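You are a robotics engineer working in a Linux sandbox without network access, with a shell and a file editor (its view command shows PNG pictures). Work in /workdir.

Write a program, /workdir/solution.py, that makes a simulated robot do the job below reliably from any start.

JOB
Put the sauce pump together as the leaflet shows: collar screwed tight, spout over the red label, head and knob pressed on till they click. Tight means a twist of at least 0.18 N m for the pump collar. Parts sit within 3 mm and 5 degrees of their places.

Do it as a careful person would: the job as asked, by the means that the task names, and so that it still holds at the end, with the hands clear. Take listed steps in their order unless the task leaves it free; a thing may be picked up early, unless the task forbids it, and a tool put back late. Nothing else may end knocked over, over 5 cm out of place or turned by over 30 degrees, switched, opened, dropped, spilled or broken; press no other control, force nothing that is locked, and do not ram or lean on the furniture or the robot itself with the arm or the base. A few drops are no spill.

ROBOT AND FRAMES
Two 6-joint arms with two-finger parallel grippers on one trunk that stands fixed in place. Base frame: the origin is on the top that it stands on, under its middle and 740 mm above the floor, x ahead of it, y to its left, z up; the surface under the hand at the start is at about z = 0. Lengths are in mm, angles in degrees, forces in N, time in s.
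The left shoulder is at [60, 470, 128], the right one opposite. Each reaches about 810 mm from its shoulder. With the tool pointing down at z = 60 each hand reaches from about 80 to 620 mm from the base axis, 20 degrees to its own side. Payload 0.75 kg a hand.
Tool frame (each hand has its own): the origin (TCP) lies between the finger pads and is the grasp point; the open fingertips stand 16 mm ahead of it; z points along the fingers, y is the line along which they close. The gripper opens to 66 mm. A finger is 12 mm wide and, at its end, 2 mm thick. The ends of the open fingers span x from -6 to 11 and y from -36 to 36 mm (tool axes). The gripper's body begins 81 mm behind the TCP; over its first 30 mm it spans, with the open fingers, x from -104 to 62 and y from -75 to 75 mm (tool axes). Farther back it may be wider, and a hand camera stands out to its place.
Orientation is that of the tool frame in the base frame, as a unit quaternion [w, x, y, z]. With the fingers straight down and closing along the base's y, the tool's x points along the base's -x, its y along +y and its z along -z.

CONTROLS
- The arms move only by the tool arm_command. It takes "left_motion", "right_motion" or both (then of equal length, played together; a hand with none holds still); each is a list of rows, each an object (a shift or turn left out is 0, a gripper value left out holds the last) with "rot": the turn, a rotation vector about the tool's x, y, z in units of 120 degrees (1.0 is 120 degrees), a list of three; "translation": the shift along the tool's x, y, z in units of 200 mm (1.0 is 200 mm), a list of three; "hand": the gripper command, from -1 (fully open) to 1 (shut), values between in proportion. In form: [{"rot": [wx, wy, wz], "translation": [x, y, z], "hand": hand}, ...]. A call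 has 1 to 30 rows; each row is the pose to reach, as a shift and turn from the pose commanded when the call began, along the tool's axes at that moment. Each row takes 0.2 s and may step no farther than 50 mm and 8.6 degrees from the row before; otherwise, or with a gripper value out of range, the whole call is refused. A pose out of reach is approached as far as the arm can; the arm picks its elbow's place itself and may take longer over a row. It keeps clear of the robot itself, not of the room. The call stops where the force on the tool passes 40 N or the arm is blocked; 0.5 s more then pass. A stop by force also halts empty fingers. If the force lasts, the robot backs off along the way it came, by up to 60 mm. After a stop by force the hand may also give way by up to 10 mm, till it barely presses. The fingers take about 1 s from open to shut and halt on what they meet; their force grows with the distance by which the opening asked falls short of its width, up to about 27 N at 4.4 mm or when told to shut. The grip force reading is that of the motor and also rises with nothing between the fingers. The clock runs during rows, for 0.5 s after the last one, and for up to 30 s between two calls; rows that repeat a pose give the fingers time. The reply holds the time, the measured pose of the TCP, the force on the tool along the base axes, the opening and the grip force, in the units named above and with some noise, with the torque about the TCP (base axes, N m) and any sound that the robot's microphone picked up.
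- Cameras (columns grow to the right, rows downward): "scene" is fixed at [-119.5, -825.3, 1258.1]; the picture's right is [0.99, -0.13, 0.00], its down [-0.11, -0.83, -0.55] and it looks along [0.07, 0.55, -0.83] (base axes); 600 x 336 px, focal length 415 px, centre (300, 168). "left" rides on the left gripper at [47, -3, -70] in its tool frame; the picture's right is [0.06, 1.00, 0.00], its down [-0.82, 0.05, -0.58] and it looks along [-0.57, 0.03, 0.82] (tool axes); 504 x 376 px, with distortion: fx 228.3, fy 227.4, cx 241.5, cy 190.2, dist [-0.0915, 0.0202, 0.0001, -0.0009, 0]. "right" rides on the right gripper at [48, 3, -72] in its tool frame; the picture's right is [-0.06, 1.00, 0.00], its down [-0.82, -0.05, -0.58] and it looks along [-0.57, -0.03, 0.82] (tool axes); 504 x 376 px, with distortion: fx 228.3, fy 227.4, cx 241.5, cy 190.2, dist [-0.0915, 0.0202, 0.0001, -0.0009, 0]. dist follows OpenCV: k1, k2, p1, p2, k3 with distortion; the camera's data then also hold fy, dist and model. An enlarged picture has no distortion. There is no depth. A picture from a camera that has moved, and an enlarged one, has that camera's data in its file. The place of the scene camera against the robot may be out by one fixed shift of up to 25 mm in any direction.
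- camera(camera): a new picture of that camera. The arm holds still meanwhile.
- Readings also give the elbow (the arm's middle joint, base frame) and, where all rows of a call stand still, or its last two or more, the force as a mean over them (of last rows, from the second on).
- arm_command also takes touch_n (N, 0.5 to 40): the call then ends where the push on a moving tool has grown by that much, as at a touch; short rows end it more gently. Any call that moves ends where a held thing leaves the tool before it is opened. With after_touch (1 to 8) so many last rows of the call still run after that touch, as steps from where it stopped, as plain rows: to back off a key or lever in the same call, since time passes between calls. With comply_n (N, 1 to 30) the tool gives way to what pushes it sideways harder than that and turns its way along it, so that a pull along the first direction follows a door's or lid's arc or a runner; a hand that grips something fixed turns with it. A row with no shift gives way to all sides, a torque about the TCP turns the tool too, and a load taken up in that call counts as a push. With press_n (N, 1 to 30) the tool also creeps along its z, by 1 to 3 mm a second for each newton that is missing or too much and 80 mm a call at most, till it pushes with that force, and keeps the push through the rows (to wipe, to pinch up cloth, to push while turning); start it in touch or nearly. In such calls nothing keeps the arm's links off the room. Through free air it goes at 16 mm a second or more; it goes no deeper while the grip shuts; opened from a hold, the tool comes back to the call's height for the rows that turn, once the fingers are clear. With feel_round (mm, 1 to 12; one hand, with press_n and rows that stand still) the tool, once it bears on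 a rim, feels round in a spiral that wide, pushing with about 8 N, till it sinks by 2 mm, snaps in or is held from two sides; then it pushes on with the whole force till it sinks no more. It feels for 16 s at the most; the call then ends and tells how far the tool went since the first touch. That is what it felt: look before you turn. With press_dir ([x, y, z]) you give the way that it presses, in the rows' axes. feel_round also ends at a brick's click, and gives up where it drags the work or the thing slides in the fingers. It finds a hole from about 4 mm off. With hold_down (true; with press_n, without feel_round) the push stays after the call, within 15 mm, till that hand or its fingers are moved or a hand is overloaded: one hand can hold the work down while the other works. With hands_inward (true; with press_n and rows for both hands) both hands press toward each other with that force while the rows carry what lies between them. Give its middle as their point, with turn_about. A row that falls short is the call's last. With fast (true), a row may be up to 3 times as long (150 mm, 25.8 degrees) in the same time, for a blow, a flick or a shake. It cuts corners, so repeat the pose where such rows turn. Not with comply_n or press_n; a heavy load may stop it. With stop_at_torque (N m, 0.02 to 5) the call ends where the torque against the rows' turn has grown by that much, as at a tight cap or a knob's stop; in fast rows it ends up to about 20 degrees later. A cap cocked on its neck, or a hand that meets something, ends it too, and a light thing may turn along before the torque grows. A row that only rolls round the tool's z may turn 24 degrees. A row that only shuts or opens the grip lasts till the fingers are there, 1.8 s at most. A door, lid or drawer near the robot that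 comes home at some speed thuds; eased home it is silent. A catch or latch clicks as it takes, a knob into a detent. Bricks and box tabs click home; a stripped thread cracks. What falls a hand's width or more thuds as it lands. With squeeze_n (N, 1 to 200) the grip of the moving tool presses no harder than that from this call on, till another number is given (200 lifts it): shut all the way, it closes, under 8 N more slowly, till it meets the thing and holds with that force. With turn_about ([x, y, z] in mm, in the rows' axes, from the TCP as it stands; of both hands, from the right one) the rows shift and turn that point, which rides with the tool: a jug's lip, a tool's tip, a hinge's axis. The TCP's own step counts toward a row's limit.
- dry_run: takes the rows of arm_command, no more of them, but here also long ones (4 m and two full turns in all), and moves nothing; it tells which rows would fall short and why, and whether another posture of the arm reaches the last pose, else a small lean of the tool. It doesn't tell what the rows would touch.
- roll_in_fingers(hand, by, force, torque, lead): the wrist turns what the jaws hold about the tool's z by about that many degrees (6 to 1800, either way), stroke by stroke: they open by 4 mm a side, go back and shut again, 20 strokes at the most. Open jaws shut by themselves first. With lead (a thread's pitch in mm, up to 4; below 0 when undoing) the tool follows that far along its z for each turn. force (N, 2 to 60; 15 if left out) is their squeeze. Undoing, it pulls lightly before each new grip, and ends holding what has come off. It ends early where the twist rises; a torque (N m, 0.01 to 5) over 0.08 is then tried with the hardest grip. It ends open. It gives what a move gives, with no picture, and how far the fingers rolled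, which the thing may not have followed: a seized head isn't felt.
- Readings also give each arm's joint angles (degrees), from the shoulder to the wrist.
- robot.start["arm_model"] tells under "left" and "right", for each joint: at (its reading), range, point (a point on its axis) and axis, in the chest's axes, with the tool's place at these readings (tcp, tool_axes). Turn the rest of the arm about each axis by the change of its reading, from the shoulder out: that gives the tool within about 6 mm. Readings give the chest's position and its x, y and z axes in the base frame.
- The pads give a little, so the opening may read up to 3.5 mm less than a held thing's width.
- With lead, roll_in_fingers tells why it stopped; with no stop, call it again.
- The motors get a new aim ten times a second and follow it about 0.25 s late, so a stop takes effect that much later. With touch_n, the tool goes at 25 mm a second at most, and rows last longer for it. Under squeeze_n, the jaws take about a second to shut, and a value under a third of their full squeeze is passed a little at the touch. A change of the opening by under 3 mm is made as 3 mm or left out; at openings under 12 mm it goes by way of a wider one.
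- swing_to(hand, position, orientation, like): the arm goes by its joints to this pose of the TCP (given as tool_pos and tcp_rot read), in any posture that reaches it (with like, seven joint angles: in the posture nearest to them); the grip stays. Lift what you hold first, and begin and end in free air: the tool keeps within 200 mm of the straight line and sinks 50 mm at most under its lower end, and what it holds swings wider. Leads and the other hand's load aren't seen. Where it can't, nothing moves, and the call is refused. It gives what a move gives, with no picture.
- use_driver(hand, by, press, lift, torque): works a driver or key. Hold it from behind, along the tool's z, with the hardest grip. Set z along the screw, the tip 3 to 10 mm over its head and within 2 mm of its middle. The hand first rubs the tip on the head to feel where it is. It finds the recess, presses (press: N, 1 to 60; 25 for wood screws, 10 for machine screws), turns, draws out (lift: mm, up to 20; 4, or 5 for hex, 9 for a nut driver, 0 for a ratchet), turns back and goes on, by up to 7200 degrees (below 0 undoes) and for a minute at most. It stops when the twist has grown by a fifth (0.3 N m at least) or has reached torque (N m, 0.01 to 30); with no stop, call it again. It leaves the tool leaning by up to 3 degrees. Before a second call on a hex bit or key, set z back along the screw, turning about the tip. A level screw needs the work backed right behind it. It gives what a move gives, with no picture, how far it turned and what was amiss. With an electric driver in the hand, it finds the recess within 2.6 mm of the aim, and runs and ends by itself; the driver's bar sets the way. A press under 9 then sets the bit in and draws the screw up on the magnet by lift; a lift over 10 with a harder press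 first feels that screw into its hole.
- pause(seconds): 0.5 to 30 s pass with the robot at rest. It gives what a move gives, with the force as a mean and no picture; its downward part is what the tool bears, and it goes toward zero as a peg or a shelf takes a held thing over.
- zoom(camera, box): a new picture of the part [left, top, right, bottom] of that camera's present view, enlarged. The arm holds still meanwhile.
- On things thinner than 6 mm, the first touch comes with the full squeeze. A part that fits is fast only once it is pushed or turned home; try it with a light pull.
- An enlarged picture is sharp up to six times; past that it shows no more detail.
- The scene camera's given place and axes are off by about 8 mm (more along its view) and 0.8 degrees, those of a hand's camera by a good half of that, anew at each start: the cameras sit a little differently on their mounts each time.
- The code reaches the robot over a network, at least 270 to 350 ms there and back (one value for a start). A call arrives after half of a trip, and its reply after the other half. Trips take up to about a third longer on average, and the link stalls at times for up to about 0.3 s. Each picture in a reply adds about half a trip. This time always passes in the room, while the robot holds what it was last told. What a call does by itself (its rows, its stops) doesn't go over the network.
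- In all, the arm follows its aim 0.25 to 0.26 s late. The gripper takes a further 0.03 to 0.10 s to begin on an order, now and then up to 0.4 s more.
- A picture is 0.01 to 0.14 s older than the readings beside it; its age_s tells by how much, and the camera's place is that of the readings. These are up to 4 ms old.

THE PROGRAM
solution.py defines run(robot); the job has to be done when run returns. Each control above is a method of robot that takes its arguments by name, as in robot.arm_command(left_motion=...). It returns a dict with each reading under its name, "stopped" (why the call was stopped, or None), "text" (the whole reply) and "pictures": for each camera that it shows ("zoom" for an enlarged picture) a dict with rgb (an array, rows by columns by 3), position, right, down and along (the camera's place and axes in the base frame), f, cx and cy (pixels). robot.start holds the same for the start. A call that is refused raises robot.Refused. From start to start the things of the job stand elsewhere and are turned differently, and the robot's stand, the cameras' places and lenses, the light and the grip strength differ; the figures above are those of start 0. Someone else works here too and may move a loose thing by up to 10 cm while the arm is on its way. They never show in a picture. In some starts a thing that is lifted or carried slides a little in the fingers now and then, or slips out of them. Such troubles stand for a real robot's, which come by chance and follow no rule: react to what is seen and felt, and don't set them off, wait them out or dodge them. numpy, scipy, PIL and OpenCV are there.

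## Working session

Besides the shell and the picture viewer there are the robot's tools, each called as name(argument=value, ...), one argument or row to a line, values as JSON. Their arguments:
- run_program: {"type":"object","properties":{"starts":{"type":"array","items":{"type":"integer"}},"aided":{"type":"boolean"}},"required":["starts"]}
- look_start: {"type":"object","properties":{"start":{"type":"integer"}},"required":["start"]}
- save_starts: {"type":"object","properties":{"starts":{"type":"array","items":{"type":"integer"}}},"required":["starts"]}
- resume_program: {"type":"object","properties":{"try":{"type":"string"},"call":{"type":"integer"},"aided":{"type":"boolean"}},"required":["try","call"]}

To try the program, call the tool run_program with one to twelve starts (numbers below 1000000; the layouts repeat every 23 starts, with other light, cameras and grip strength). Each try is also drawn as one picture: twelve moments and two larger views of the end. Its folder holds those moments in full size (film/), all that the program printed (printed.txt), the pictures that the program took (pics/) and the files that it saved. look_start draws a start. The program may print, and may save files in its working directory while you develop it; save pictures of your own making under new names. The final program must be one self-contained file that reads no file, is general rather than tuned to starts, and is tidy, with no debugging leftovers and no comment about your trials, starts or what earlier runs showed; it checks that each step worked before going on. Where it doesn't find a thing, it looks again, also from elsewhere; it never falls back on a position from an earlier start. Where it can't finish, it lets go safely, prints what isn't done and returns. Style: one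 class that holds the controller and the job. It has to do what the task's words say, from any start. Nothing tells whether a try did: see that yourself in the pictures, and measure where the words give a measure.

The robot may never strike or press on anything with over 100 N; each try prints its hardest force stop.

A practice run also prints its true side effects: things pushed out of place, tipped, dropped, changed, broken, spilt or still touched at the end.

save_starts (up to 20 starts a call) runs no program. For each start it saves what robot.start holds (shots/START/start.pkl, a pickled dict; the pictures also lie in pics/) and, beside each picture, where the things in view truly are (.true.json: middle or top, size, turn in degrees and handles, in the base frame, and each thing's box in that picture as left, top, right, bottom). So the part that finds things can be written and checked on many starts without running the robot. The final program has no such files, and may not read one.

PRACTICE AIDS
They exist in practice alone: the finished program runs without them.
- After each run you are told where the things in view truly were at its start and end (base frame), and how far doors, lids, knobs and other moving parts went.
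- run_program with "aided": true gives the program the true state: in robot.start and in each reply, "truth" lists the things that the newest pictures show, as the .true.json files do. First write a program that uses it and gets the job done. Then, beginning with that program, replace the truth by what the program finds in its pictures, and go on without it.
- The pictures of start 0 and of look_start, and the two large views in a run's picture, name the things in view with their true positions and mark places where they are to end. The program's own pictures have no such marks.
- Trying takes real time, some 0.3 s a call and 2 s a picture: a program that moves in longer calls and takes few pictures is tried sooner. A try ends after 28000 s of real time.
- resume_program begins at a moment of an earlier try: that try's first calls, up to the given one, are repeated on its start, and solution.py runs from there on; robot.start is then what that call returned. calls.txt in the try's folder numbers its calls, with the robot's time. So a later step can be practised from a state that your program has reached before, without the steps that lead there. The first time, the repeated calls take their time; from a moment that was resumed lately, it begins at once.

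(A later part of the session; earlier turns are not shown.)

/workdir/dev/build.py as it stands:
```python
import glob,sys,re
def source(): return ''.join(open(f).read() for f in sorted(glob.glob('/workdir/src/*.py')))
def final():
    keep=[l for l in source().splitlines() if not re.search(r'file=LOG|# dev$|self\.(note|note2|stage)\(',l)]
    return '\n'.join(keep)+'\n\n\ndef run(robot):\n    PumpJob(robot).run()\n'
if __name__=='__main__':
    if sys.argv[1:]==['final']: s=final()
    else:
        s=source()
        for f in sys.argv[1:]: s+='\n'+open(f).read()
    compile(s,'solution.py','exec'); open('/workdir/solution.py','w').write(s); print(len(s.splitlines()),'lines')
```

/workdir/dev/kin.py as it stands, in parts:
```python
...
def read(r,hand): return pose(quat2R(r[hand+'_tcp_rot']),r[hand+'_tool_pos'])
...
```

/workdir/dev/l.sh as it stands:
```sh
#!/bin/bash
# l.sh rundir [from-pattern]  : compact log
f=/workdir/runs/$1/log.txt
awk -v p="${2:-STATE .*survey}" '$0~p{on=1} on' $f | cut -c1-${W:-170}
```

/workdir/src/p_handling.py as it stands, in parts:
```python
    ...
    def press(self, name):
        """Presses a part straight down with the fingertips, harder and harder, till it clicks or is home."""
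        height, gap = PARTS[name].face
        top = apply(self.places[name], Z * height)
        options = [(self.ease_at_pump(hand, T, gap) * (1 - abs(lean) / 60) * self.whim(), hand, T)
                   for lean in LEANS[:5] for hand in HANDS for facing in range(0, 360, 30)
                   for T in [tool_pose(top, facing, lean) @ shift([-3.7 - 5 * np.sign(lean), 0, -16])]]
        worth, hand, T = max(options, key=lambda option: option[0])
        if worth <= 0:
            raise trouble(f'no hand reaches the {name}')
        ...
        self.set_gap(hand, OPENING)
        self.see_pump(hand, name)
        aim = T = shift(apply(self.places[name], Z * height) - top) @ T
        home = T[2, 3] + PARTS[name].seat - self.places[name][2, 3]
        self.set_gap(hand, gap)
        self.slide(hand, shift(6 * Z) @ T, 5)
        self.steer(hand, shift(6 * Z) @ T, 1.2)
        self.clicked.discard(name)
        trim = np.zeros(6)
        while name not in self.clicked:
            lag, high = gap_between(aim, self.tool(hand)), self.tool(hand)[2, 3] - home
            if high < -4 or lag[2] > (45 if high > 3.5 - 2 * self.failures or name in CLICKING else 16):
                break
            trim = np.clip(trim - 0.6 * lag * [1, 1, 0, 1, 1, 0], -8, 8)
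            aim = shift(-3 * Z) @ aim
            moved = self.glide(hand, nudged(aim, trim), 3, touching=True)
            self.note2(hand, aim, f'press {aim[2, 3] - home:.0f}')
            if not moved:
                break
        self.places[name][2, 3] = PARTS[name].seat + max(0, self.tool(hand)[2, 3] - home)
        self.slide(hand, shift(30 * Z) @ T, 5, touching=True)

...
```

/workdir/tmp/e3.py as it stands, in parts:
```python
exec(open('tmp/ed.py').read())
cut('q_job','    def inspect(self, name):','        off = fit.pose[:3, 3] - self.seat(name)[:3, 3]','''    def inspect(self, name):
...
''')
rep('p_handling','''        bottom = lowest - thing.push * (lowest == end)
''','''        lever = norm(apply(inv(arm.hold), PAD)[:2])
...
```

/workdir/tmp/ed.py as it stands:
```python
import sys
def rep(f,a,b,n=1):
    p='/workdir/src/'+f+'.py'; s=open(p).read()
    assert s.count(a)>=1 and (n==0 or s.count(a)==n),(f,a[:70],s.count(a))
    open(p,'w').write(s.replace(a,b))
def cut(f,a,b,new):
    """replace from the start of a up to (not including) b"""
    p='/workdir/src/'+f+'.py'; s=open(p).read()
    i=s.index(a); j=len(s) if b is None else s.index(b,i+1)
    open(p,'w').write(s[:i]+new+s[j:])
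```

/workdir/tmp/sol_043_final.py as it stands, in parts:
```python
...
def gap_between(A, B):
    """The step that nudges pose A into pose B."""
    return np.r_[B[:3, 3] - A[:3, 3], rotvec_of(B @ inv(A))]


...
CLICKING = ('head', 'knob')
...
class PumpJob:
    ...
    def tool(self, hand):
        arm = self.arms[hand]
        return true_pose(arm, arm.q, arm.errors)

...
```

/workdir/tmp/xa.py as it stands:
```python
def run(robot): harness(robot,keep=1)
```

run_program(
  starts=[236,240,241,243,244,245,246,247,248,249],
  aided=true,
)

```text
start 236: the program ran to its end; ended at 1753 s after 751 calls; force stops 0; side effects: none; picture: runs/050_start236/film.png
truly, at the start (base frame, mm): sauce crock middle [150.0, 52.0, 60.0], turned 41.0 degrees; crock lid middle [-129.0, -205.0, 23.0], turned 53.0 degrees; pump cylinder middle [117.0, 360.0, 64.0], turned -116.0 degrees; valve ball middle [330.0, 155.0, 16.0], turned 140.0 degrees; pump spring middle [340.0, 46.0, 31.0], turned -175.0 degrees; pump piston middle [387.0, 284.0, 51.0], turned 111.0 degrees; portion ring middle [267.0, 182.0, 15.0], turned 45.0 degrees; pump collar middle [223.0, -51.0, 13.0], turned -101.0 degrees; spout head middle [372.0, 233.0, 28.0], turned 45.0 degrees; pump knob middle [-103.0, -340.0, 17.0], turned -35.0 degrees; glass cloth middle [432.0, 489.0, 24.0], its own corners [[409.0, 392.0, 13.0], [349.0, 513.0, 1.0], [442.0, 507.0, 58.0], [584.0, 455.0, 2.0]], 25% lying open; blue peg board middle [311.0, 226.0, 27.0], turned 45.0 degrees
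truly, at the end (base frame, mm): sauce crock middle [150.0, 51.0, 60.0], turned 41.0 degrees; crock lid middle [150.0, 50.0, 127.0], turned 41.0 degrees; pump cylinder middle [150.0, 50.0, 87.0], turned -123.0 degrees; valve ball middle [150.0, 50.0, 42.0], turned 15.0 degrees; pump spring middle [151.0, 49.0, 90.0], turned 125.0 degrees; pump piston middle [150.0, 49.0, 158.0], turned 92.0 degrees; portion ring middle [150.0, 50.0, 162.0], turned -34.0 degrees; pump collar middle [150.0, 50.0, 142.0], turned -101.0 degrees; spout head middle [170.0, 26.0, 208.0], turned 40.0 degrees; pump knob middle [150.0, 50.0, 228.0], turned -180.0 degrees; glass cloth middle [432.0, 489.0, 24.0], its own corners [[409.0, 392.0, 13.0], [349.0, 513.0, 1.0], [442.0, 507.0, 58.0], [584.0, 455.0, 2.0]], 25% lying open; blue peg board middle [310.0, 228.0, 27.0], turned 45.0 degrees
The pump is put together.

start 240: the program ran to its end; ended at 1657 s after 722 calls; force stops 0; side effects: none; picture: runs/050_start240/film.png
truly, at the start (base frame, mm): sauce crock middle [159.0, 30.0, 60.0], turned 48.0 degrees; crock lid middle [-161.0, -201.0, 23.0], turned 61.0 degrees; pump cylinder middle [80.0, 297.0, 64.0], turned -159.0 degrees; valve ball middle [283.0, 96.0, 23.0], turned 45.0 degrees; pump spring middle [78.0, 168.0, 31.0], turned 156.0 degrees; pump piston middle [235.0, 312.0, 51.0], turned 19.0 degrees; portion ring middle [305.0, 147.0, 15.0], turned -67.0 degrees; pump collar middle [63.0, -123.0, 13.0], turned 35.0 degrees; spout head middle [284.0, 253.0, 18.0], turned 60.0 degrees; pump knob middle [-53.0, -239.0, 17.0], turned -29.0 degrees; glass cloth middle [397.0, 453.0, 24.0], its own corners [[373.0, 357.0, 13.0], [314.0, 478.0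, 1.0], [406.0, 472.0, 58.0], [549.0, 420.0, 2.0]], 25% lying open; blue peg board middle [276.0, 191.0, 27.0], turned 45.0 degrees
truly, at the end (base frame, mm): sauce crock middle [159.0, 29.0, 60.0], turned 48.0 degrees; crock lid middle [159.0, 30.0, 127.0], turned 48.0 degrees; pump cylinder middle [159.0, 30.0, 87.0], turned -16.0 degrees; valve ball middle [159.0, 30.0, 42.0], turned 42.0 degrees; pump spring middle [159.0, 30.0, 90.0], turned 87.0 degrees; pump piston middle [159.0, 30.0, 158.0], turned -72.0 degrees; portion ring middle [159.0, 29.0, 162.0], turned -141.0 degrees; pump collar middle [159.0, 30.0, 142.0], turned -135.0 degrees; spout head middle [182.0, 10.0, 208.0], turned 48.0 degrees; pump knob middle [159.0, 30.0, 228.0], turned 108.0 degrees; glass cloth middle [397.0, 453.0, 24.0], its own corners [[373.0, 357.0, 13.0], [314.0, 478.0, 1.0], [406.0, 472.0, 58.0], [549.0, 420.0, 2.0]], 25% lying open; blue peg board middle [276.0, 191.0, 27.0], turned 45.0 degrees
The pump is put together.

start 241: the program ran to its end; ended at 1564 s after 733 calls; force stops 0; side effects: none; picture: runs/050_start241/film.png
truly, at the start (base frame, mm): sauce crock middle [165.0, 71.0, 60.0], turned 40.0 degrees; crock lid middle [-144.0, -184.0, 23.0], turned 46.0 degrees; pump cylinder middle [382.0, 362.0, 64.0], turned -32.0 degrees; valve ball middle [318.0, 132.0, 23.0], turned 45.0 degrees; pump spring middle [100.0, 243.0, 31.0], turned 116.0 degrees; pump piston middle [42.0, 290.0, 43.0], turned 104.0 degrees; portion ring middle [348.0, 157.0, 15.0], turned -40.0 degrees; pump collar middle [12.0, -218.0, 21.0], turned -114.0 degrees; spout head middle [372.0, 233.0, 28.0], turned 45.0 degrees; pump knob middle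 [-106.0, -336.0, 17.0], turned -153.0 degrees; glass cloth middle [432.0, 489.0, 24.0], its own corners [[409.0, 392.0, 13.0], [349.0, 513.0, 1.0], [442.0, 507.0, 58.0], [584.0, 455.0, 2.0]], 25% lying open; blue peg board middle [311.0, 226.0, 27.0], turned 45.0 degrees
truly, at the end (base frame, mm): sauce crock middle [166.0, 69.0, 60.0], turned 40.0 degrees; crock lid middle [165.0, 69.0, 127.0], turned 39.0 degrees; pump cylinder middle [165.0, 69.0, 87.0], turned -23.0 degrees; valve ball middle [165.0, 69.0, 42.0], turned -49.0 degrees; pump piston middle [165.0, 69.0, 158.0], turned 23.0 degrees; portion ring middle [165.0, 69.0, 162.0], turned -175.0 degrees; pump collar middle [165.0, 69.0, 142.0], turned 8.0 degrees; spout head middle [185.0, 46.0, 208.0], turned 40.0 degrees; pump knob middle [165.0, 69.0, 228.0], turned 142.0 degrees; glass cloth middle [432.0, 489.0, 24.0], its own corners [[409.0, 392.0, 13.0], [349.0, 513.0, 1.0], [442.0, 507.0, 58.0], [584.0, 455.0, 2.0]], 25% lying open; blue peg board middle [311.0, 227.0, 27.0], turned 45.0 degrees
The pump is put together.

start 243: the program ran to its end; ended at 1730 s after 793 calls; force stops 0; side effects: none; picture: runs/050_start243/film.png
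truly, at the start (base frame, mm): sauce crock middle [161.0, 3.0, 60.0], turned 46.0 degrees; crock lid middle [-157.0, -174.0, 23.0], turned 52.0 degrees; pump cylinder middle [368.0, 314.0, 64.0], turned -85.0 degrees; valve ball middle [295.0, 132.0, 16.0], turned -75.0 degrees; pump spring middle [327.0, 30.0, 12.0], turned -136.0 degrees; pump piston middle [94.0, 103.0, 43.0], turned -170.0 degrees; portion ring middle [232.0, 147.0, 15.0], turned 45.0 degrees; pump collar middle [100.0, -331.0, 13.0], turned 128.0 degrees; spout head middle [346.0, 187.0, 18.0], turned 10.0 degrees; pump knob middle [-107.0, -312.0, 17.0], turned 19.0 degrees; glass cloth middle [397.0, 453.0, 24.0], its own corners [[373.0, 357.0, 13.0], [314.0, 478.0, 1.0], [406.0, 472.0, 58.0], [549.0, 420.0, 2.0]], 25% lying open; blue peg board middle [276.0, 191.0, 27.0], turned 45.0 degrees
truly, at the end (base frame, mm): sauce crock middle [161.0, 0.0, 60.0], turned 44.0 degrees; crock lid middle [161.0, -1.0, 127.0], turned 44.0 degrees; pump cylinder middle [161.0, 0.0, 87.0], turned 17.0 degrees; valve ball middle [161.0, 0.0, 42.0], turned -52.0 degrees; pump spring middle [162.0, -1.0, 90.0], turned 76.0 degrees; pump piston middle [161.0, 0.0, 158.0], turned 114.0 degrees; portion ring middle [162.0, -1.0, 162.0], turned -31.0 degrees; pump collar middle [161.0, -1.0, 142.0], turned 150.0 degrees; spout head middle [182.0, -22.0, 208.0], turned 44.0 degrees; pump knob middle [161.0, 0.0, 228.0], turned -147.0 degrees; glass cloth middle [397.0, 453.0, 24.0], its own corners [[373.0, 357.0, 13.0], [314.0, 478.0, 1.0], [406.0, 472.0, 58.0], [549.0, 420.0, 2.0]], 25% lying open; blue peg board middle [276.0, 191.0, 27.0], turned 45.0 degrees
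The pump is put together.

start 244: the program ran to its end; ended at 1692 s after 741 calls; force stops 0; side effects: none; picture: runs/050_start244/film.png
truly, at the start (base frame, mm): sauce crock middle [214.0, 76.0, 60.0], turned 23.0 degrees; crock lid middle [-93.0, -177.0, 23.0], turned 57.0 degrees; pump cylinder middle [401.0, 397.0, 64.0], turned -165.0 degrees; valve ball middle [298.0, 219.0, 26.0], turned -38.0 degrees; pump spring middle [377.0, 93.0, 31.0], turned 149.0 degrees; pump piston middle [210.0, 358.0, 43.0], turned -26.0 degrees; portion ring middle [401.0, 200.0, 15.0], turned 138.0 degrees; pump collar middle [44.0, -291.0, 18.0], turned 152.0 degrees; spout head middle [408.0, 268.0, 28.0], turned 45.0 degrees; pump knob middle [103.0, -341.0, 9.0], turned 35.0 degrees; glass cloth middle [468.0, 524.0, 24.0], its own corners [[444.0, 428.0, 13.0], [384.0, 549.0, 1.0], [477.0, 543.0, 58.0], [620.0, 490.0, 2.0]], 25% lying open; blue peg board middle [346.0, 262.0, 27.0], turned 45.0 degrees
truly, at the end (base frame, mm): sauce crock middle [186.0, 19.0, 60.0], turned 22.0 degrees; crock lid middle [186.0, 19.0, 127.0], turned 22.0 degrees; pump cylinder middle [185.0, 20.0, 87.0], turned 51.0 degrees; valve ball middle [185.0, 20.0, 42.0], turned 9.0 degrees; pump spring middle [185.0, 20.0, 90.0], turned 81.0 degrees; pump piston middle [185.0, 20.0, 158.0], turned -97.0 degrees; portion ring middle [185.0, 20.0, 162.0], turned 67.0 degrees; pump collar middle [186.0, 19.0, 142.0], turned -44.0 degrees; spout head middle [196.0, -8.0, 208.0], turned 21.0 degrees; pump knob middle [185.0, 20.0, 228.0], turned -108.0 degrees; glass cloth middle [468.0, 524.0, 24.0], its own corners [[444.0, 428.0, 13.0], [384.0, 549.0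, 1.0], [477.0, 543.0, 58.0], [620.0, 490.0, 2.0]], 25% lying open; blue peg board middle [347.0, 262.0, 27.0], turned 45.0 degrees
The pump is put together.

start 245: the program ran to its end; ended at 1646 s after 738 calls; force stops 0; side effects: none; picture: runs/050_start245/film.png
truly, at the start (base frame, mm): sauce crock middle [185.0, -41.0, 60.0], turned -132.0 degrees; crock lid middle [-162.0, -203.0, 23.0], turned 51.0 degrees; pump cylinder middle [27.0, 128.0, 64.0], turned 135.0 degrees; valve ball middle [359.0, 129.0, 16.0], turned 64.0 degrees; pump spring middle [92.0, 94.0, 31.0], turned 26.0 degrees; pump piston middle [300.0, 8.0, 43.0], turned -123.0 degrees; portion ring middle [320.0, 153.0, 15.0], turned 132.0 degrees; pump collar middle [107.0, -176.0, 13.0], turned 108.0 degrees; spout head middle [291.0, 226.0, 18.0], turned 36.0 degrees; pump knob middle [-159.0, -379.0, 9.0], turned -8.0 degrees; glass cloth middle [397.0, 453.0, 24.0], its own corners [[373.0, 357.0, 13.0], [314.0, 478.0, 1.0], [406.0, 472.0, 58.0], [549.0, 420.0, 2.0]], 25% lying open; blue peg board middle [276.0, 191.0, 27.0], turned 45.0 degrees
truly, at the end (base frame, mm): sauce crock middle [186.0, -40.0, 60.0], turned -132.0 degrees; crock lid middle [186.0, -40.0, 127.0], turned 48.0 degrees; pump cylinder middle [186.0, -40.0, 87.0], turned -162.0 degrees; valve ball middle [186.0, -40.0, 42.0], turned 139.0 degrees; pump spring middle [186.0, -40.0, 90.0], turned 94.0 degrees; pump piston middle [186.0, -39.0, 158.0], turned 47.0 degrees; portion ring middle [186.0, -40.0, 165.0], turned 2.0 degrees; pump collar middle [186.0, -40.0, 142.0], turned -3.0 degrees; spout head middle [163.0, -19.0, 208.0], turned -131.0 degrees; pump knob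 middle [186.0, -39.0, 228.0], turned 9.0 degrees; glass cloth middle [397.0, 453.0, 24.0], its own corners [[373.0, 357.0, 13.0], [314.0, 478.0, 1.0], [406.0, 472.0, 58.0], [549.0, 420.0, 2.0]], 25% lying open; blue peg board middle [276.0, 191.0, 27.0], turned 45.0 degrees
The pump is put together.

start 246: the program ran to its end; ended at 1616 s after 696 calls; force stops 0; side effects: none; picture: runs/050_start246/film.png
truly, at the start (base frame, mm): sauce crock middle [166.0, 11.0, 60.0], turned 45.0 degrees; crock lid middle [-154.0, -201.0, 23.0], turned 16.0 degrees; pump cylinder middle [80.0, 265.0, 64.0], turned -103.0 degrees; valve ball middle [283.0, 96.0, 23.0], turned 45.0 degrees; pump spring middle [96.0, -114.0, 31.0], turned 100.0 degrees; pump piston middle [68.0, 135.0, 43.0], turned 166.0 degrees; portion ring middle [232.0, 147.0, 15.0], turned 45.0 degrees; pump collar middle [-200.0, -354.0, 21.0], turned 90.0 degrees; spout head middle [326.0, 180.0, 18.0], turned -3.0 degrees; pump knob middle [120.0, -179.0, 9.0], turned 14.0 degrees; blue peg board middle [276.0, 191.0, 27.0], turned 45.0 degrees; glass cloth middle [397.0, 453.0, 24.0], its own corners [[373.0, 357.0, 13.0], [314.0, 478.0, 1.0], [406.0, 472.0, 58.0], [549.0, 420.0, 2.0]], 25% lying open
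truly, at the end (base frame, mm): sauce crock middle [166.0, 11.0, 60.0], turned 45.0 degrees; crock lid middle [166.0, 12.0, 127.0], turned 45.0 degrees; pump cylinder middle [166.0, 12.0, 87.0], turned -31.0 degrees; valve ball middle [166.0, 12.0, 42.0], turned -25.0 degrees; pump piston middle [166.0, 12.0, 158.0], turned 91.0 degrees; portion ring middle [166.0, 12.0, 162.0], turned -45.0 degrees; pump collar middle [166.0, 12.0, 142.0], turned 125.0 degrees; spout head middle [187.0, -10.0, 208.0], turned 44.0 degrees; pump knob middle [166.0, 11.0, 228.0], turned -46.0 degrees; glass cloth middle [397.0, 453.0, 24.0], its own corners [[373.0, 357.0, 13.0], [314.0, 478.0, 1.0], [406.0, 472.0, 58.0], [549.0, 420.0, 2.0]], 25% lying open; blue peg board middle [276.0, 191.0, 27.0], turned 45.0 degrees
The pump is put together.

start 247: the program ran to its end; ended at 1500 s after 742 calls; force stops 0; side effects: none; picture: runs/050_start247/film.png
truly, at the start (base frame, mm): sauce crock middle [90.0, -115.0, 60.0], turned 139.0 degrees; crock lid middle [-240.0, -296.0, 23.0], turned 54.0 degrees; pump cylinder middle [286.0, 178.0, 72.0], turned -64.0 degrees; valve ball middle [231.0, 56.0, 16.0], turned -80.0 degrees; pump spring middle [96.0, 227.0, 12.0], turned -134.0 degrees; pump piston middle [146.0, -18.0, 43.0], turned 110.0 degrees; portion ring middle [163.0, 82.0, 15.0], turned 45.0 degrees; pump collar middle [-134.0, -368.0, 21.0], turned -61.0 degrees; spout head middle [230.0, 144.0, 18.0], turned -34.0 degrees; pump knob middle [-69.0, -203.0, 9.0], turned -128.0 degrees; blue peg board middle [208.0, 126.0, 27.0], turned 45.0 degrees; glass cloth middle [326.0, 383.0, 24.0], its own corners [[303.0, 286.0, 13.0], [243.0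, 407.0, 1.0], [336.0, 401.0, 58.0], [478.0, 349.0, 2.0]], 25% lying open
truly, at the end (base frame, mm): sauce crock middle [91.0, -110.0, 60.0], turned 136.0 degrees; crock lid middle [91.0, -110.0, 127.0], turned 136.0 degrees; pump cylinder middle [91.0, -109.0, 87.0], turned 174.0 degrees; valve ball middle [91.0, -109.0, 42.0], turned -23.0 degrees; pump spring middle [91.0, -109.0, 90.0], turned -65.0 degrees; pump piston middle [91.0, -109.0, 158.0], turned -180.0 degrees; portion ring middle [91.0, -109.0, 162.0], turned 135.0 degrees; pump collar middle [91.0, -110.0, 142.0], turned -135.0 degrees; spout head middle [112.0, -87.0, 208.0], turned 137.0 degrees; pump knob middle [91.0, -109.0, 228.0], turned -31.0 degrees; glass cloth middle [326.0, 383.0, 24.0], its own corners [[303.0, 286.0, 13.0], [243.0, 407.0, 1.0], [336.0, 401.0, 58.0], [478.0, 349.0, 2.0]], 25% lying open
The pump is put together.

start 248: the program ran to its end; ended at 1925 s after 768 calls; force stops 0; side effects: none; picture: runs/050_start248/film.png
truly, at the start (base frame, mm): sauce crock middle [168.0, 12.0, 60.0], turned 37.0 degrees; crock lid middle [-131.0, -147.0, 23.0], turned 44.0 degrees; pump cylinder middle [75.0, 131.0, 64.0], turned 42.0 degrees; valve ball middle [305.0, 157.0, 16.0], turned 31.0 degrees; pump spring middle [240.0, 110.0, 12.0], turned -47.0 degrees; pump piston middle [405.0, 87.0, 43.0], turned 159.0 degrees; portion ring middle [267.0, 182.0, 15.0], turned 45.0 degrees; pump collar middle [50.0, -143.0, 13.0], turned -50.0 degrees; spout head middle [283.0, 249.0, 18.0], turned 35.0 degrees; pump knob middle [-17.0, -316.0, 9.0], turned 149.0 degrees; glass cloth middle [432.0, 489.0, 24.0], its own corners [[409.0, 392.0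, 13.0], [349.0, 513.0, 1.0], [442.0, 507.0, 58.0], [584.0, 455.0, 2.0]], 25% lying open; blue peg board middle [311.0, 226.0, 27.0], turned 45.0 degrees
truly, at the end (base frame, mm): sauce crock middle [168.0, 14.0, 60.0], turned 35.0 degrees; crock lid middle [168.0, 14.0, 127.0], turned 34.0 degrees; pump cylinder middle [168.0, 13.0, 87.0], turned 150.0 degrees; valve ball middle [168.0, 13.0, 42.0], turned 117.0 degrees; pump spring middle [168.0, 13.0, 90.0], turned 35.0 degrees; pump piston middle [168.0, 13.0, 158.0], turned 71.0 degrees; portion ring middle [168.0, 14.0, 162.0], turned -86.0 degrees; pump collar middle [168.0, 14.0, 142.0], turned 7.0 degrees; spout head middle [185.0, -12.0, 208.0], turned 34.0 degrees; pump knob middle [168.0, 14.0, 228.0], turned -71.0 degrees; glass cloth middle [432.0, 489.0, 24.0], its own corners [[409.0, 392.0, 13.0], [349.0, 513.0, 1.0], [442.0, 507.0, 58.0], [584.0, 455.0, 2.0]], 25% lying open; blue peg board middle [312.0, 226.0, 27.0], turned 45.0 degrees
The pump is put together.

start 249: the program ran to its end; ended at 1509 s after 699 calls; force stops 0; side effects: none; picture: runs/050_start249/film.png
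truly, at the start (base frame, mm): sauce crock middle [202.0, 56.0, 60.0], turned 47.0 degrees; crock lid middle [-124.0, -195.0, 23.0], turned 26.0 degrees; pump cylinder middle [423.0, 230.0, 72.0], turned 53.0 degrees; valve ball middle [315.0, 151.0, 16.0], turned 64.0 degrees; pump spring middle [323.0, 360.0, 39.0], turned 163.0 degrees; pump piston middle [50.0, 79.0, 43.0], turned -45.0 degrees; portion ring middle [281.0, 179.0, 15.0], turned 42.0 degrees; pump collar middle [220.0, -135.0, 13.0], turned 105.0 degrees; spout head middle [360.0, 197.0, 18.0], turned -61.0 degrees; pump knob middle [136.0, -67.0, 9.0], turned -61.0 degrees; glass cloth middle [432.0, 489.0, 24.0], its own corners [[409.0, 392.0, 13.0], [349.0, 513.0, 1.0], [442.0, 507.0, 58.0], [584.0, 455.0, 2.0]], 25% lying open; blue peg board middle [327.0, 221.0, 27.0], turned 42.0 degrees
truly, at the end (base frame, mm): sauce crock middle [203.0, 56.0, 60.0], turned 47.0 degrees; crock lid middle [202.0, 56.0, 127.0], turned 47.0 degrees; pump cylinder middle [202.0, 56.0, 87.0], turned 129.0 degrees; valve ball middle [202.0, 56.0, 42.0], turned 168.0 degrees; pump spring middle [202.0, 56.0, 90.0], turned 92.0 degrees; pump piston middle [203.0, 56.0, 158.0], turned -120.0 degrees; portion ring middle [203.0, 56.0, 162.0], turned -47.0 degrees; pump collar middle [202.0, 56.0, 142.0], turned -127.0 degrees; spout head middle [225.0, 36.0, 208.0], turned 47.0 degrees; pump knob middle [203.0, 56.0, 228.0], turned -119.0 degrees; glass cloth middle [432.0, 489.0, 24.0], its own corners [[409.0, 392.0, 13.0], [349.0, 513.0, 1.0], [442.0, 507.0, 58.0], [584.0, 455.0, 2.0]], 25% lying open; blue peg board middle [327.0, 221.0, 27.0], turned 42.0 degrees
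The pump is put together.
```

```bash
cd /workdir; python3 dev/s.py 050 | cut -c1-200 | head -60; grep -h -E "TRUE ring|inspect ring" runs/050_start245/log.txt
```

```text
050_start236 cpu 221 mem 383 lid R (0,21,0) 64 0.93; cylinder L (15,127,0) 59 0.91; ball L (0,11.5,0) 35 0.97; spring L (0,54,0) 44 0.98; piston L (0,64,0) 34 0.99; collar L (0,15,0) 66.0 0.94; scr le
   stopped stopped in row 9 (left hand): the held thing left the tool; the commanded pose is now the measured one; 
   !! the left hand was stopped  @553; head L (-105,28,0) 31 0.26; sp60.7; sp0.6; knob R (-15,10,0) 58 0.82; sp0.5; END
050_start240 cpu 195 mem 446 lid R (0,21,0) 64 0.96; cylinder L (15,127,0) 59 0.86; ball L (0,11.5,0) 35 0.84; spring L (0,54,0) 44 0.96; piston L (0,64,0) 34 0.98; collar R (0,15,0) 66.0 0.84; scr le
050_start241 cpu 200 mem 445 lid R (-15,21,0) 64 0.85; cylinder L (0,127,0) 59 0.95; ball L (0,11.5,0) 35 0.97; spring L (0,54,0) 44 0.96; piston L (0,64,0) 34 0.96; collar R (-15,15,0) 66.0 0.85; scr
   !! the ring is not where it was  @472; ring L (0,10.5,0) 48 1.05; head L (0,18,0) 48 0.9; sp-0.4; knob R (-30,10,0) 58 0.75; sp-0.8; END
050_start243 cpu 224 mem 409 lid R (0,21,0) 64 0.95; cylinder L (15,127,0) 59 0.86; ball L (0,11.5,0) 35 0.97; spring R (45,54,0) 44 0.68; piston L (0,64,0) 34 0.96; collar R (0,15,0) 66.0 0.83; 
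   !! the collar is not where it was  @373; collar R (0,15,0) 66.0 1.05; scr left -315 0.0; ring L (0,10.5,0) 48 0.97; head L (-75,6,0) 48 0.49; 
   stopped stopped in row 9 (left hand): the held thing left the tool; the commanded pose is now the measured one; 
   !! the left hand was stopped  @612; head L (60,6,3.5) 48 0.43; sp-0.4; knob R (-15,10,0) 58 0.83; sp-0.4; END
050_start244 cpu 189 mem 440 lid R (0,21,0) 64 0.95; cylinder L (15,127,0) 59 0.88; ball L (0,11.5,0) 35 0.98; spring L (0,54,0) 44 0.98; piston L (0,64,0) 34 0.98; collar R (-15,15,0) 66.0 0.86; scr 
050_start245 cpu 181 mem 427 lid R (0,21,0) 64 0.96; cylinder L (30,127,0) 59 0.8; ball L (0,11.5,0) 35 0.94; spring L (15,54,0) 44 0.89; piston R (0,64,0) 34 0.98; collar R (0,15,0) 66.0 0.96; scr ri
050_start246 cpu 175 mem 376 lid R (0,21,0) 64 0.94; cylinder L (15,127,0) 59 0.88; ball L (0,11.5,0) 35 0.98; spring R (0,54,0) 44 0.95; piston L (0,64,0) 34 0.96; collar R (0,15,0) 66.0 0.94; scr le
050_start247 cpu 204 mem 440 lid R (0,21,0) 64 0.94; cylinder L (45,127,0) 59 0.69; ball R (0,11.5,0) 35 0.97; spring L (-75,54,0) 44 0.56; piston R (0,64,0) 34 0.93; collar R (0,15,0) 66.0 0.97; 
   !! the collar is not where it was  @385; collar R (0,15,0) 66.0 1.12; scr right -315 0.0; ring R (0,10.5,0) 48 0.96; head L (75,16,3.5) 31 0.33; sp-0.8; knob R (0,10,0) 58 0.95; sp-0.6; END
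050_start248 cpu 192 mem 401 lid R (0,21,0) 64 0.95; cylinder L (15,127,0) 59 0.87; ball L (0,11.5,0) 35 0.95; spring L (-60,54,0) 44 0.6; piston L (0,64,0) 34 0.98; collar R (0,15,0) 66.0 0.96; scr r
050_start249 cpu 187 mem 431 lid R (-15,21,0) 64 0.86; cylinder L (15,127,0) 59 0.87; ball L (0,11.5,0) 35 0.94; spring L (0,54,0) 44 0.99; piston L (0,64,0) 34 0.96; collar R (15,15,0) 66.0 0.86; scr
inspect ring [ 0.  -0.1 22.1] 0.4
inspect ring [-1.   0.8  2.2] 0.1
  TRUE ring ([185.0, -39.0, 165.0], [158.0, 172.0], -104.0, 0)
```

```bash
cd /workdir; W=150 dev/l.sh 050_start245 'grip ring' | grep -v -E "steer|cpu" | grep -E "st |inspect|TRUE|STATE|grip|spout|TROUBLE" | head -70
```

```text
grip ring left (-15, 10.5, 0) 48 0.84 
at grip [ 0.26 -0.34 -0.45  0.11 -0.08  0.18]
  st h43 507 lag [ 1.2  0.7 -1.   0.3  0.  -0. ] F [2.1, -3.4, 0.7] M [0.05, 0.09, -0.02] gap 26.1  []
  st h37 508 lag [-0.1 -0.2 -1.3  0.1  0.2 -0.1] F [1.4, -10.8, 3.0] M [0.1, -0.03, 0.02] gap 26.1  []
  st h31 509 lag [ 0.1 -0.5 -2.4  0.2  0.2 -0.2] F [2.4, -11.8, 3.2] M [0.12, 0.01, 0.01] gap 26.1  []
  st h25 510 lag [-0.2 -0.7 -1.3  0.1  0.2 -0.3] F [1.7, -13.3, 5.0] M [0.17, 0.04, 0.06] gap 26.1  []
  st h19 514 lag [-0.8  0.4  4.5 -0.4 -0.2 -0. ] F [-0.1, -2.1, 2.0] M [0.02, -0.02, 0.06] gap 26.1  []
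  st h13 518 lag [-0.1  0.2  9.8 -1.1 -0.3 -0. ] F [0.1, -2.7, 6.7] M [0.05, 0.05, 0.07] gap 26.1  []
inspect ring [ 0.  -0.1 22.1] 0.4
  st press 19 543 lag [ 0.2 -0.1  3.9  0.2 -0.1 -0.1] F [-0.7, -2.3, 0.4] M [0.06, -0.08, 0.01] gap 20.1  []
  st press 16 544 lag [ 0.4  0.1  6.8  0.4 -0.1 -0.2] F [1.6, 3.8, 7.7] M [-0.26, 0.01, 0.01] gap 20.1  []
  st press 13 545 lag [ 0.3 -0.   9.7  0.6 -0.3 -0.1] F [-0.6, -2.8, 5.9] M [0.02, -0.12, -0.04] gap 20.1  []
  st press 10 546 lag [ 0.3 -0.1 12.6  0.6 -0.2  0. ] F [0.3, -0.5, 9.2] M [-0.04, 0.04, 0.07] gap 20.1  []
  st press 7 547 lag [ 0.2 -0.1 14.8  0.6 -0.2 -0.1] F [-0.5, -1.0, 9.9] M [-0.21, -0.11, 0.01] gap 20.1  []
  st press 4 548 lag [ 0.3  0.4 15.4  0.6 -0.1 -0.1] F [-1.7, -6.0, 8.9] M [0.01, -0.13, 0.05] gap 20.1  []
  st press 1 549 lag [ 0.1  0.6 14.1  0.1  0.2 -0. ] F [1.6, 2.4, 13.7] M [-0.24, -0.07, -0.04] gap 20.1  []
  st press -2 550 lag [-0.   0.6 15.1  0.2 -0.1 -0.2] F [1.0, -0.9, 9.8] M [0.03, -0.1, 0.03] gap 20.1  []
  st press -5 551 lag [-0.1  0.2 14.6 -0.   0.1 -0. ] F [-0.1, -4.6, 8.2] M [0.05, -0.05, 0.01] gap 20.1  []
  st press -8 552 lag [-0.   0.5 15.1 -0.  -0.2 -0.1] F [-1.6, -5.0, 7.0] M [0.09, -0.15, 0.02] gap 20.1  []
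  st press -11 553 lag [ 0.1  0.3 15.   0.2  0.  -0.1] F [-0.4, -0.9, 9.7] M [-0.02, -0.06, 0.02] gap 20.1  []
  st press -14 554 lag [ 0.2  0.6 16.9  0.2 -0.1  0. ] F [1.9, 2.3, 14.6] M [-0.15, -0.03, 0.0] gap 20.1  []
inspect ring [-1.   0.8  2.2] 0.1
STATE 561_ring call 561
  TRUE ring ([185.0, -39.0, 165.0], [158.0, 172.0], -104.0, 0)
  TRUE crock ([186.0, -40.0, 60.0], [0.0, 120.0], -132.0, 0)
grip head left (75, 6, 0) 48 0.42 
at grip [ 0.33 -0.52 -0.37 -0.01 -0.   -0.06]
  st h10 588 lag [-0.1 -0.8  0.7 -0.4 -0.2 -0.1] F [0.1, -0.3, 0.9] M [0.06, 0.11, -0.03] gap 26.1  []
  st h4 589 lag [-0.1 -0.9  4.3 -0.6 -0.6 -0.3] F [0.8, 1.2, -1.6] M [0.03, -0.04, -0.14] gap 26.1  []
  st h-2 590 lag [ 0.5 -0.8  8.9 -1.1 -1.1  0. ] F [-0.8, 1.5, 2.9] M [-0.09, -0.09, 0.08] gap 26.1  []
  st h-5 591 lag [ 0.5 -1.4 11.1 -1.5 -1.  -0.3] F [-1.6, 2.1, 4.1] M [-0.07, -0.08, 0.1] gap 26.1  []
inspect head [-0.6 -0.3  4.7] 4.1
  st press 2 613 lag [ 0.1 -0.1  5.1  1.  -0.1  0.1] F [-0.2, 1.0, 2.7] M [-0.12, -0.07, -0.05] gap 17.4  []
  st press -1 614 lag [ 0.8  0.2  7.7  0.5 -0.2  0. ] F [1.2, 6.1, 9.4] M [-0.25, -0.02, -0.15] gap 17.4  []
  st press -4 615 lag [ 0.4 -0.7 10.   0.5 -0.2 -0. ] F [0.0, 1.4, 6.7] M [-0.12, -0.12, -0.1] gap 17.4  []
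  st press -7 616 lag [ 0.2 -0.9 12.7  0.6 -0.3 -0. ] F [0.1, -2.5, 7.7] M [-0.04, -0.14, -0.15] gap 17.4  []
  st press -10 617 lag [ 0.3 -0.9 15.3  0.4 -0.1  0. ] F [-1.4, -4.7, 8.2] M [-0.15, -0.1, -0.08] gap 17.4  []
  st press -13 618 lag [ 0.5 -0.7 17.8  0.4 -0.1  0. ] F [-0.9, -6.4, 9.3] M [-0.1, -0.14, 0.05] gap 17.4  []
  st press -16 619 lag [ 0.6  0.  20.5  0.5 -0.2 -0. ] F [-1.8, -8.0, 10.6] M [-0.13, -0.18, -0.12] gap 17.4  []
  st press -19 620 lag [ 0.9 -0.2 19.9  0.1  0.  -0. ] F [-1.4, -6.2, 12.2] M [-0.17, -0.28, -0.07] gap 17.4  ['heard: snap']
inspect head [-0.5  0.1 -0.7] 0.1
spout off 103.78895515370448
spout off -0.06765324611413348
STATE 651_head call 651
  TRUE head ([163.0, -20.0, 208.0], [188.0, 228.0], -132.0, 0)
  TRUE crock ([186.0, -40.0, 60.0], [0.0, 120.0], -132.0, 0)
grip knob right (0, 10, 0) 58 0.98 
at grip [ 0.43  0.17  0.2   0.16 -0.    0.04]
  st h6 697 lag [ 0.3  0.6 -2.5 -0.3 -0.   0. ] F [3.4, 11.3, 4.3] M [-0.12, -0.01, 0.0] gap 36.3  []
  st h0 698 lag [ 0.1 -0.8  1.6  0.2 -0.2 -0.3] F [1.6, 5.4, 3.2] M [-0.06, 0.09, -0.09] gap 36.3  []
  st h-0 699 lag [-0.4 -1.1  2.  -0.  -0.1 -0.1] F [-1.6, -5.0, -3.3] M [0.1, -0.12, -0.08] gap 36.3  []
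inspect knob [-0.3  0.6  0.9] 0.1
  st press -2 716 lag [-0.2 -1.1  4.3  0.4 -0.1 -0.1] F [-0.9, -3.6, -1.8] M [0.07, -0.1, 0.0] gap 12.6  []
  st press -5 717 lag [ 0.  -1.   7.2  0.4 -0.2 -0.1] F [-1.9, -7.4, -0.8] M [0.05, 0.01, 0.04] gap 12.6  []
  st press -8 718 lag [-0.1 -0.3 10.1  0.6 -0.2 -0.1] F [-0.8, -1.8, 4.8] M [-0.05, -0.15, -0.05] gap 12.9  []
  st press -11 719 lag [ 0.  -0.3 13.1  0.7 -0.2 -0.1] F [-0.6, 0.8, 10.1] M [-0.17, -0.01, -0.01] gap 12.9  []
  st press -14 720 lag [-0.2 -0.5 16.   0.8 -0.5  0. ] F [-0.7, -3.0, 10.1] M [-0.04, -0.05, -0.05] gap 12.9  []
  st press -17 721 lag [ 0.4 -0.4 18.9  0.8 -0.1 -0.1] F [0.4, 1.2, 15.5] M [-0.24, -0.08, -0.02] gap 12.9  []
  st press -20 722 lag [ 0.2 -0.5 21.8  0.5 -0.1 -0.2] F [-1.3, -2.5, 15.7] M [-0.21, -0.15, -0.07] gap 12.9  []
  st press -23 723 lag [ 0.4 -0.1 23.7  0.5 -0.3 -0.1] F [-0.5, -1.5, 17.2] M [-0.25, -0.04, 0.0] gap 13.2  ['heard: snap']
inspect knob [-0.1  0.7 -0.3] 0.1
spout off -0.01678957356116939
STATE 736_knob call 736
  TRUE knob ([186.0, -39.0, 228.0], [219.0, 237.0], 9.0, 0)
  TRUE crock ([186.0, -40.0, 60.0], [0.0, 120.0], -132.0, 0)
STATE 738_clear_away call 738
```

```bash
cd /workdir; cat > tmp/e4.py <<'E'
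exec(open('tmp/ed.py').read())
rep('p_handling','''        trim = np.zeros(6)
        while name not in self.clicked:
            lag, high = gap_between(aim, self.tool(hand)), self.tool(hand)[2, 3] - home
            if high < -4 or lag[2] > (45 if high > 3.5 - 2 * self.failures or name in CLICKING else 16):
                break
''','''        trim, heights = np.zeros(6), [np.inf] * 6
        while name not in self.clicked:
            lag, high = gap_between(aim, self.tool(hand)), self.tool(hand)[2, 3] - home
            at_stop = heights[-6] - high < 2.5 and high < 3.5 - 2 * self.failures and name not in CLICKING
            if at_stop or high < -4 or lag[2] > 45:
                break
            heights.append(high)
''')
rep('p_handling','till it clicks or is home."""','till it clicks or sinks no more."""')
E
python3 tmp/e4.py
python3 - <<'E'
import glob,re,collections
# last press line of each press, per part
out=collections.defaultdict(list)
for f in sorted(glob.glob('/workdir/runs/0[45][019]_*/log.txt')+glob.glob('/workdir/runs/039_*/log.txt')):
    last=None; lags=[]
    for l in open(f):
        m=re.match(r'\s+st press (-?\d+) \d+ lag \[(.*?)\] F \[(.*?)\]',l)
        if m: lags.append(float(m[2].split()[2])); last=(int(m[1]),lags[-1],float(m[3].split(',')[2]))
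        m=re.match(r'inspect (\w+) \[(.*?)\]',l)
        if m and last: out[m[1]].append('%d/%.0f/%.1f'%(last[1],last[2],float(m[2].split()[2]))); last=None; lags=[]
for k,v in out.items(): print(k,'lag/F/high',' '.join(v))
E
grep -h "TRUE ring" runs/0{39,41,50}_*/log.txt | awk '{print $6,$7}' | sort | uniq -c;  grep -h "TRUE piston" runs/0{39,41,50}_*/log.txt | awk '{print $6,$7}' | sort | uniq -c; grep -h "TRUE cylinder" runs/0{39,41,50}_*/log.txt | awk '{print $6,$7}' | sort | uniq -c
```

```text
ring lag/F/high 16/11/-0.1 16/8/0.4 18/17/-0.3 16/11/-0.1 17/18/0.3 18/13/0.1 17/10/-1.0 16/9/0.2 18/15/-0.1 17/11/-0.6 18/21/-0.5 16/15/0.0 16/17/-0.1 18/13/-0.1 17/15/0.0 18/14/-0.0 16/13/0.4 16/12/0.3 16/12/0.0 17/11/0.0 18/10/-0.0 16/15/2.2 16/11/0.3 17/16/-0.0 18/11/-0.4 16/14/0.0
head lag/F/high 15/12/0.7 19/16/-0.6 10/9/0.2 10/13/0.1 25/14/-0.1 14/16/0.4 14/10/0.1 24/19/0.2 18/12/-0.6 18/12/-0.6 12/12/-0.7 21/15/0.1 11/15/-1.0 14/13/0.4 14/14/1.2 12/8/-0.2 19/12/-0.0 16/14/-0.6 14/15/-0.6 13/12/0.8 19/10/-0.3 15/8/-0.4 10/9/0.0 19/16/0.3 18/10/0.1 19/12/-0.7 20/10/0.4 12/16/-0.3 18/11/-0.2 12/3/0.3
knob lag/F/high 24/12/0.4 22/12/0.2 11/12/0.3 17/18/0.1 18/8/0.6 14/14/0.9 21/15/0.2 27/17/0.9 20/12/0.6 18/18/0.3 19/13/0.5 23/12/0.1 14/17/-0.6 21/18/-0.4 13/15/0.2 23/19/-0.1 29/18/0.6 20/12/0.7 15/12/-0.4 15/9/0.5 15/8/0.3 12/7/0.0 23/14/0.8 25/16/0.4 23/17/-0.3 22/15/0.6 11/11/0.3 25/12/0.1 17/16/0.2
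     27 [155.0, 169.0],
      1 [156.0, 170.0],
      1 [158.0, 172.0],
     30 [115.0, 201.0],
     30 [23.0, 151.0],
```

```bash
cd /workdir; for s in 236 240 241 243 244 245 246 247 248 249; do f=runs/050_start$s/log.txt; echo "$s $(grep 'TRUE collar' $f | awk '{print $8}') | $(grep ' st a' $f | tail -4 | sed -E 's/.*st (a-?[0-9]+) rel (-?[0-9]+) crock (-?[0-9]+).*M \[[^,]*,[^,]*, ([^]]*)\].*/\1 r\2 c\3 M\4;/' | tr '\n' ' ')"; done; python3 dev/build.py dev/dbg.py tmp/xa.py; cp solution.py tmp/sol_051.py
```

```text
236 -101.0, | a-79 r-79 c41 M-0.04; a-158 r-142 c41 M-0.49; a-3 r-142 c41 M-0.06; a-6 r-142 c41 M0.54; 
240 -136.0, | a-12 r179 c48 M0.19; a-15 r179 c48 M0.37; a-18 r178 c48 M0.38; a-21 r177 c48 M0.68; 
241 8.0, | a-315 r127 c40 M0.04; a-79 r47 c40 M-0.04; a-158 r-31 c40 M-0.35; a-3 r-31 c40 M0.64; 
243 150.0, | a-158 r113 c45 M0.23; a-236 r108 c46 M-0.43; a-3 r108 c45 M0.47; a-6 r106 c44 M0.68; 
244 -44.0, | a-79 r13 c23 M0.05; a-158 r-63 c23 M-0.3; a-3 r-64 c23 M0.34; a-6 r-66 c22 M0.61; 
245 -3.0, | a-79 r13 c-132 M0.08; a-158 r-48 c-132 M-0.08; a-3 r-49 c-132 M0.4; a-6 r-51 c-132 M0.62; 
246 125.0, | a-79 r161 c45 M0.08; a-158 r84 c45 M-0.38; a-3 r83 c45 M0.36; a-6 r80 c45 M0.75; 
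247 -135.0, | a-158 r93 c139 M-0.29; a-3 r92 c138 M0.46; a-6 r91 c137 M0.44; a-9 r89 c136 M0.87; 
248 7.0, | a-79 r57 c37 M0.01; a-158 r-22 c37 M0.28; a-236 r-27 c35 M-0.16; a-3 r-27 c35 M0.55; 
249 -127.0, | a-158 r-172 c47 M-0.16; a-3 r-172 c47 M0.01; a-6 r-172 c47 M0.18; a-9 r-174 c47 M0.59; 
2269 lines
```

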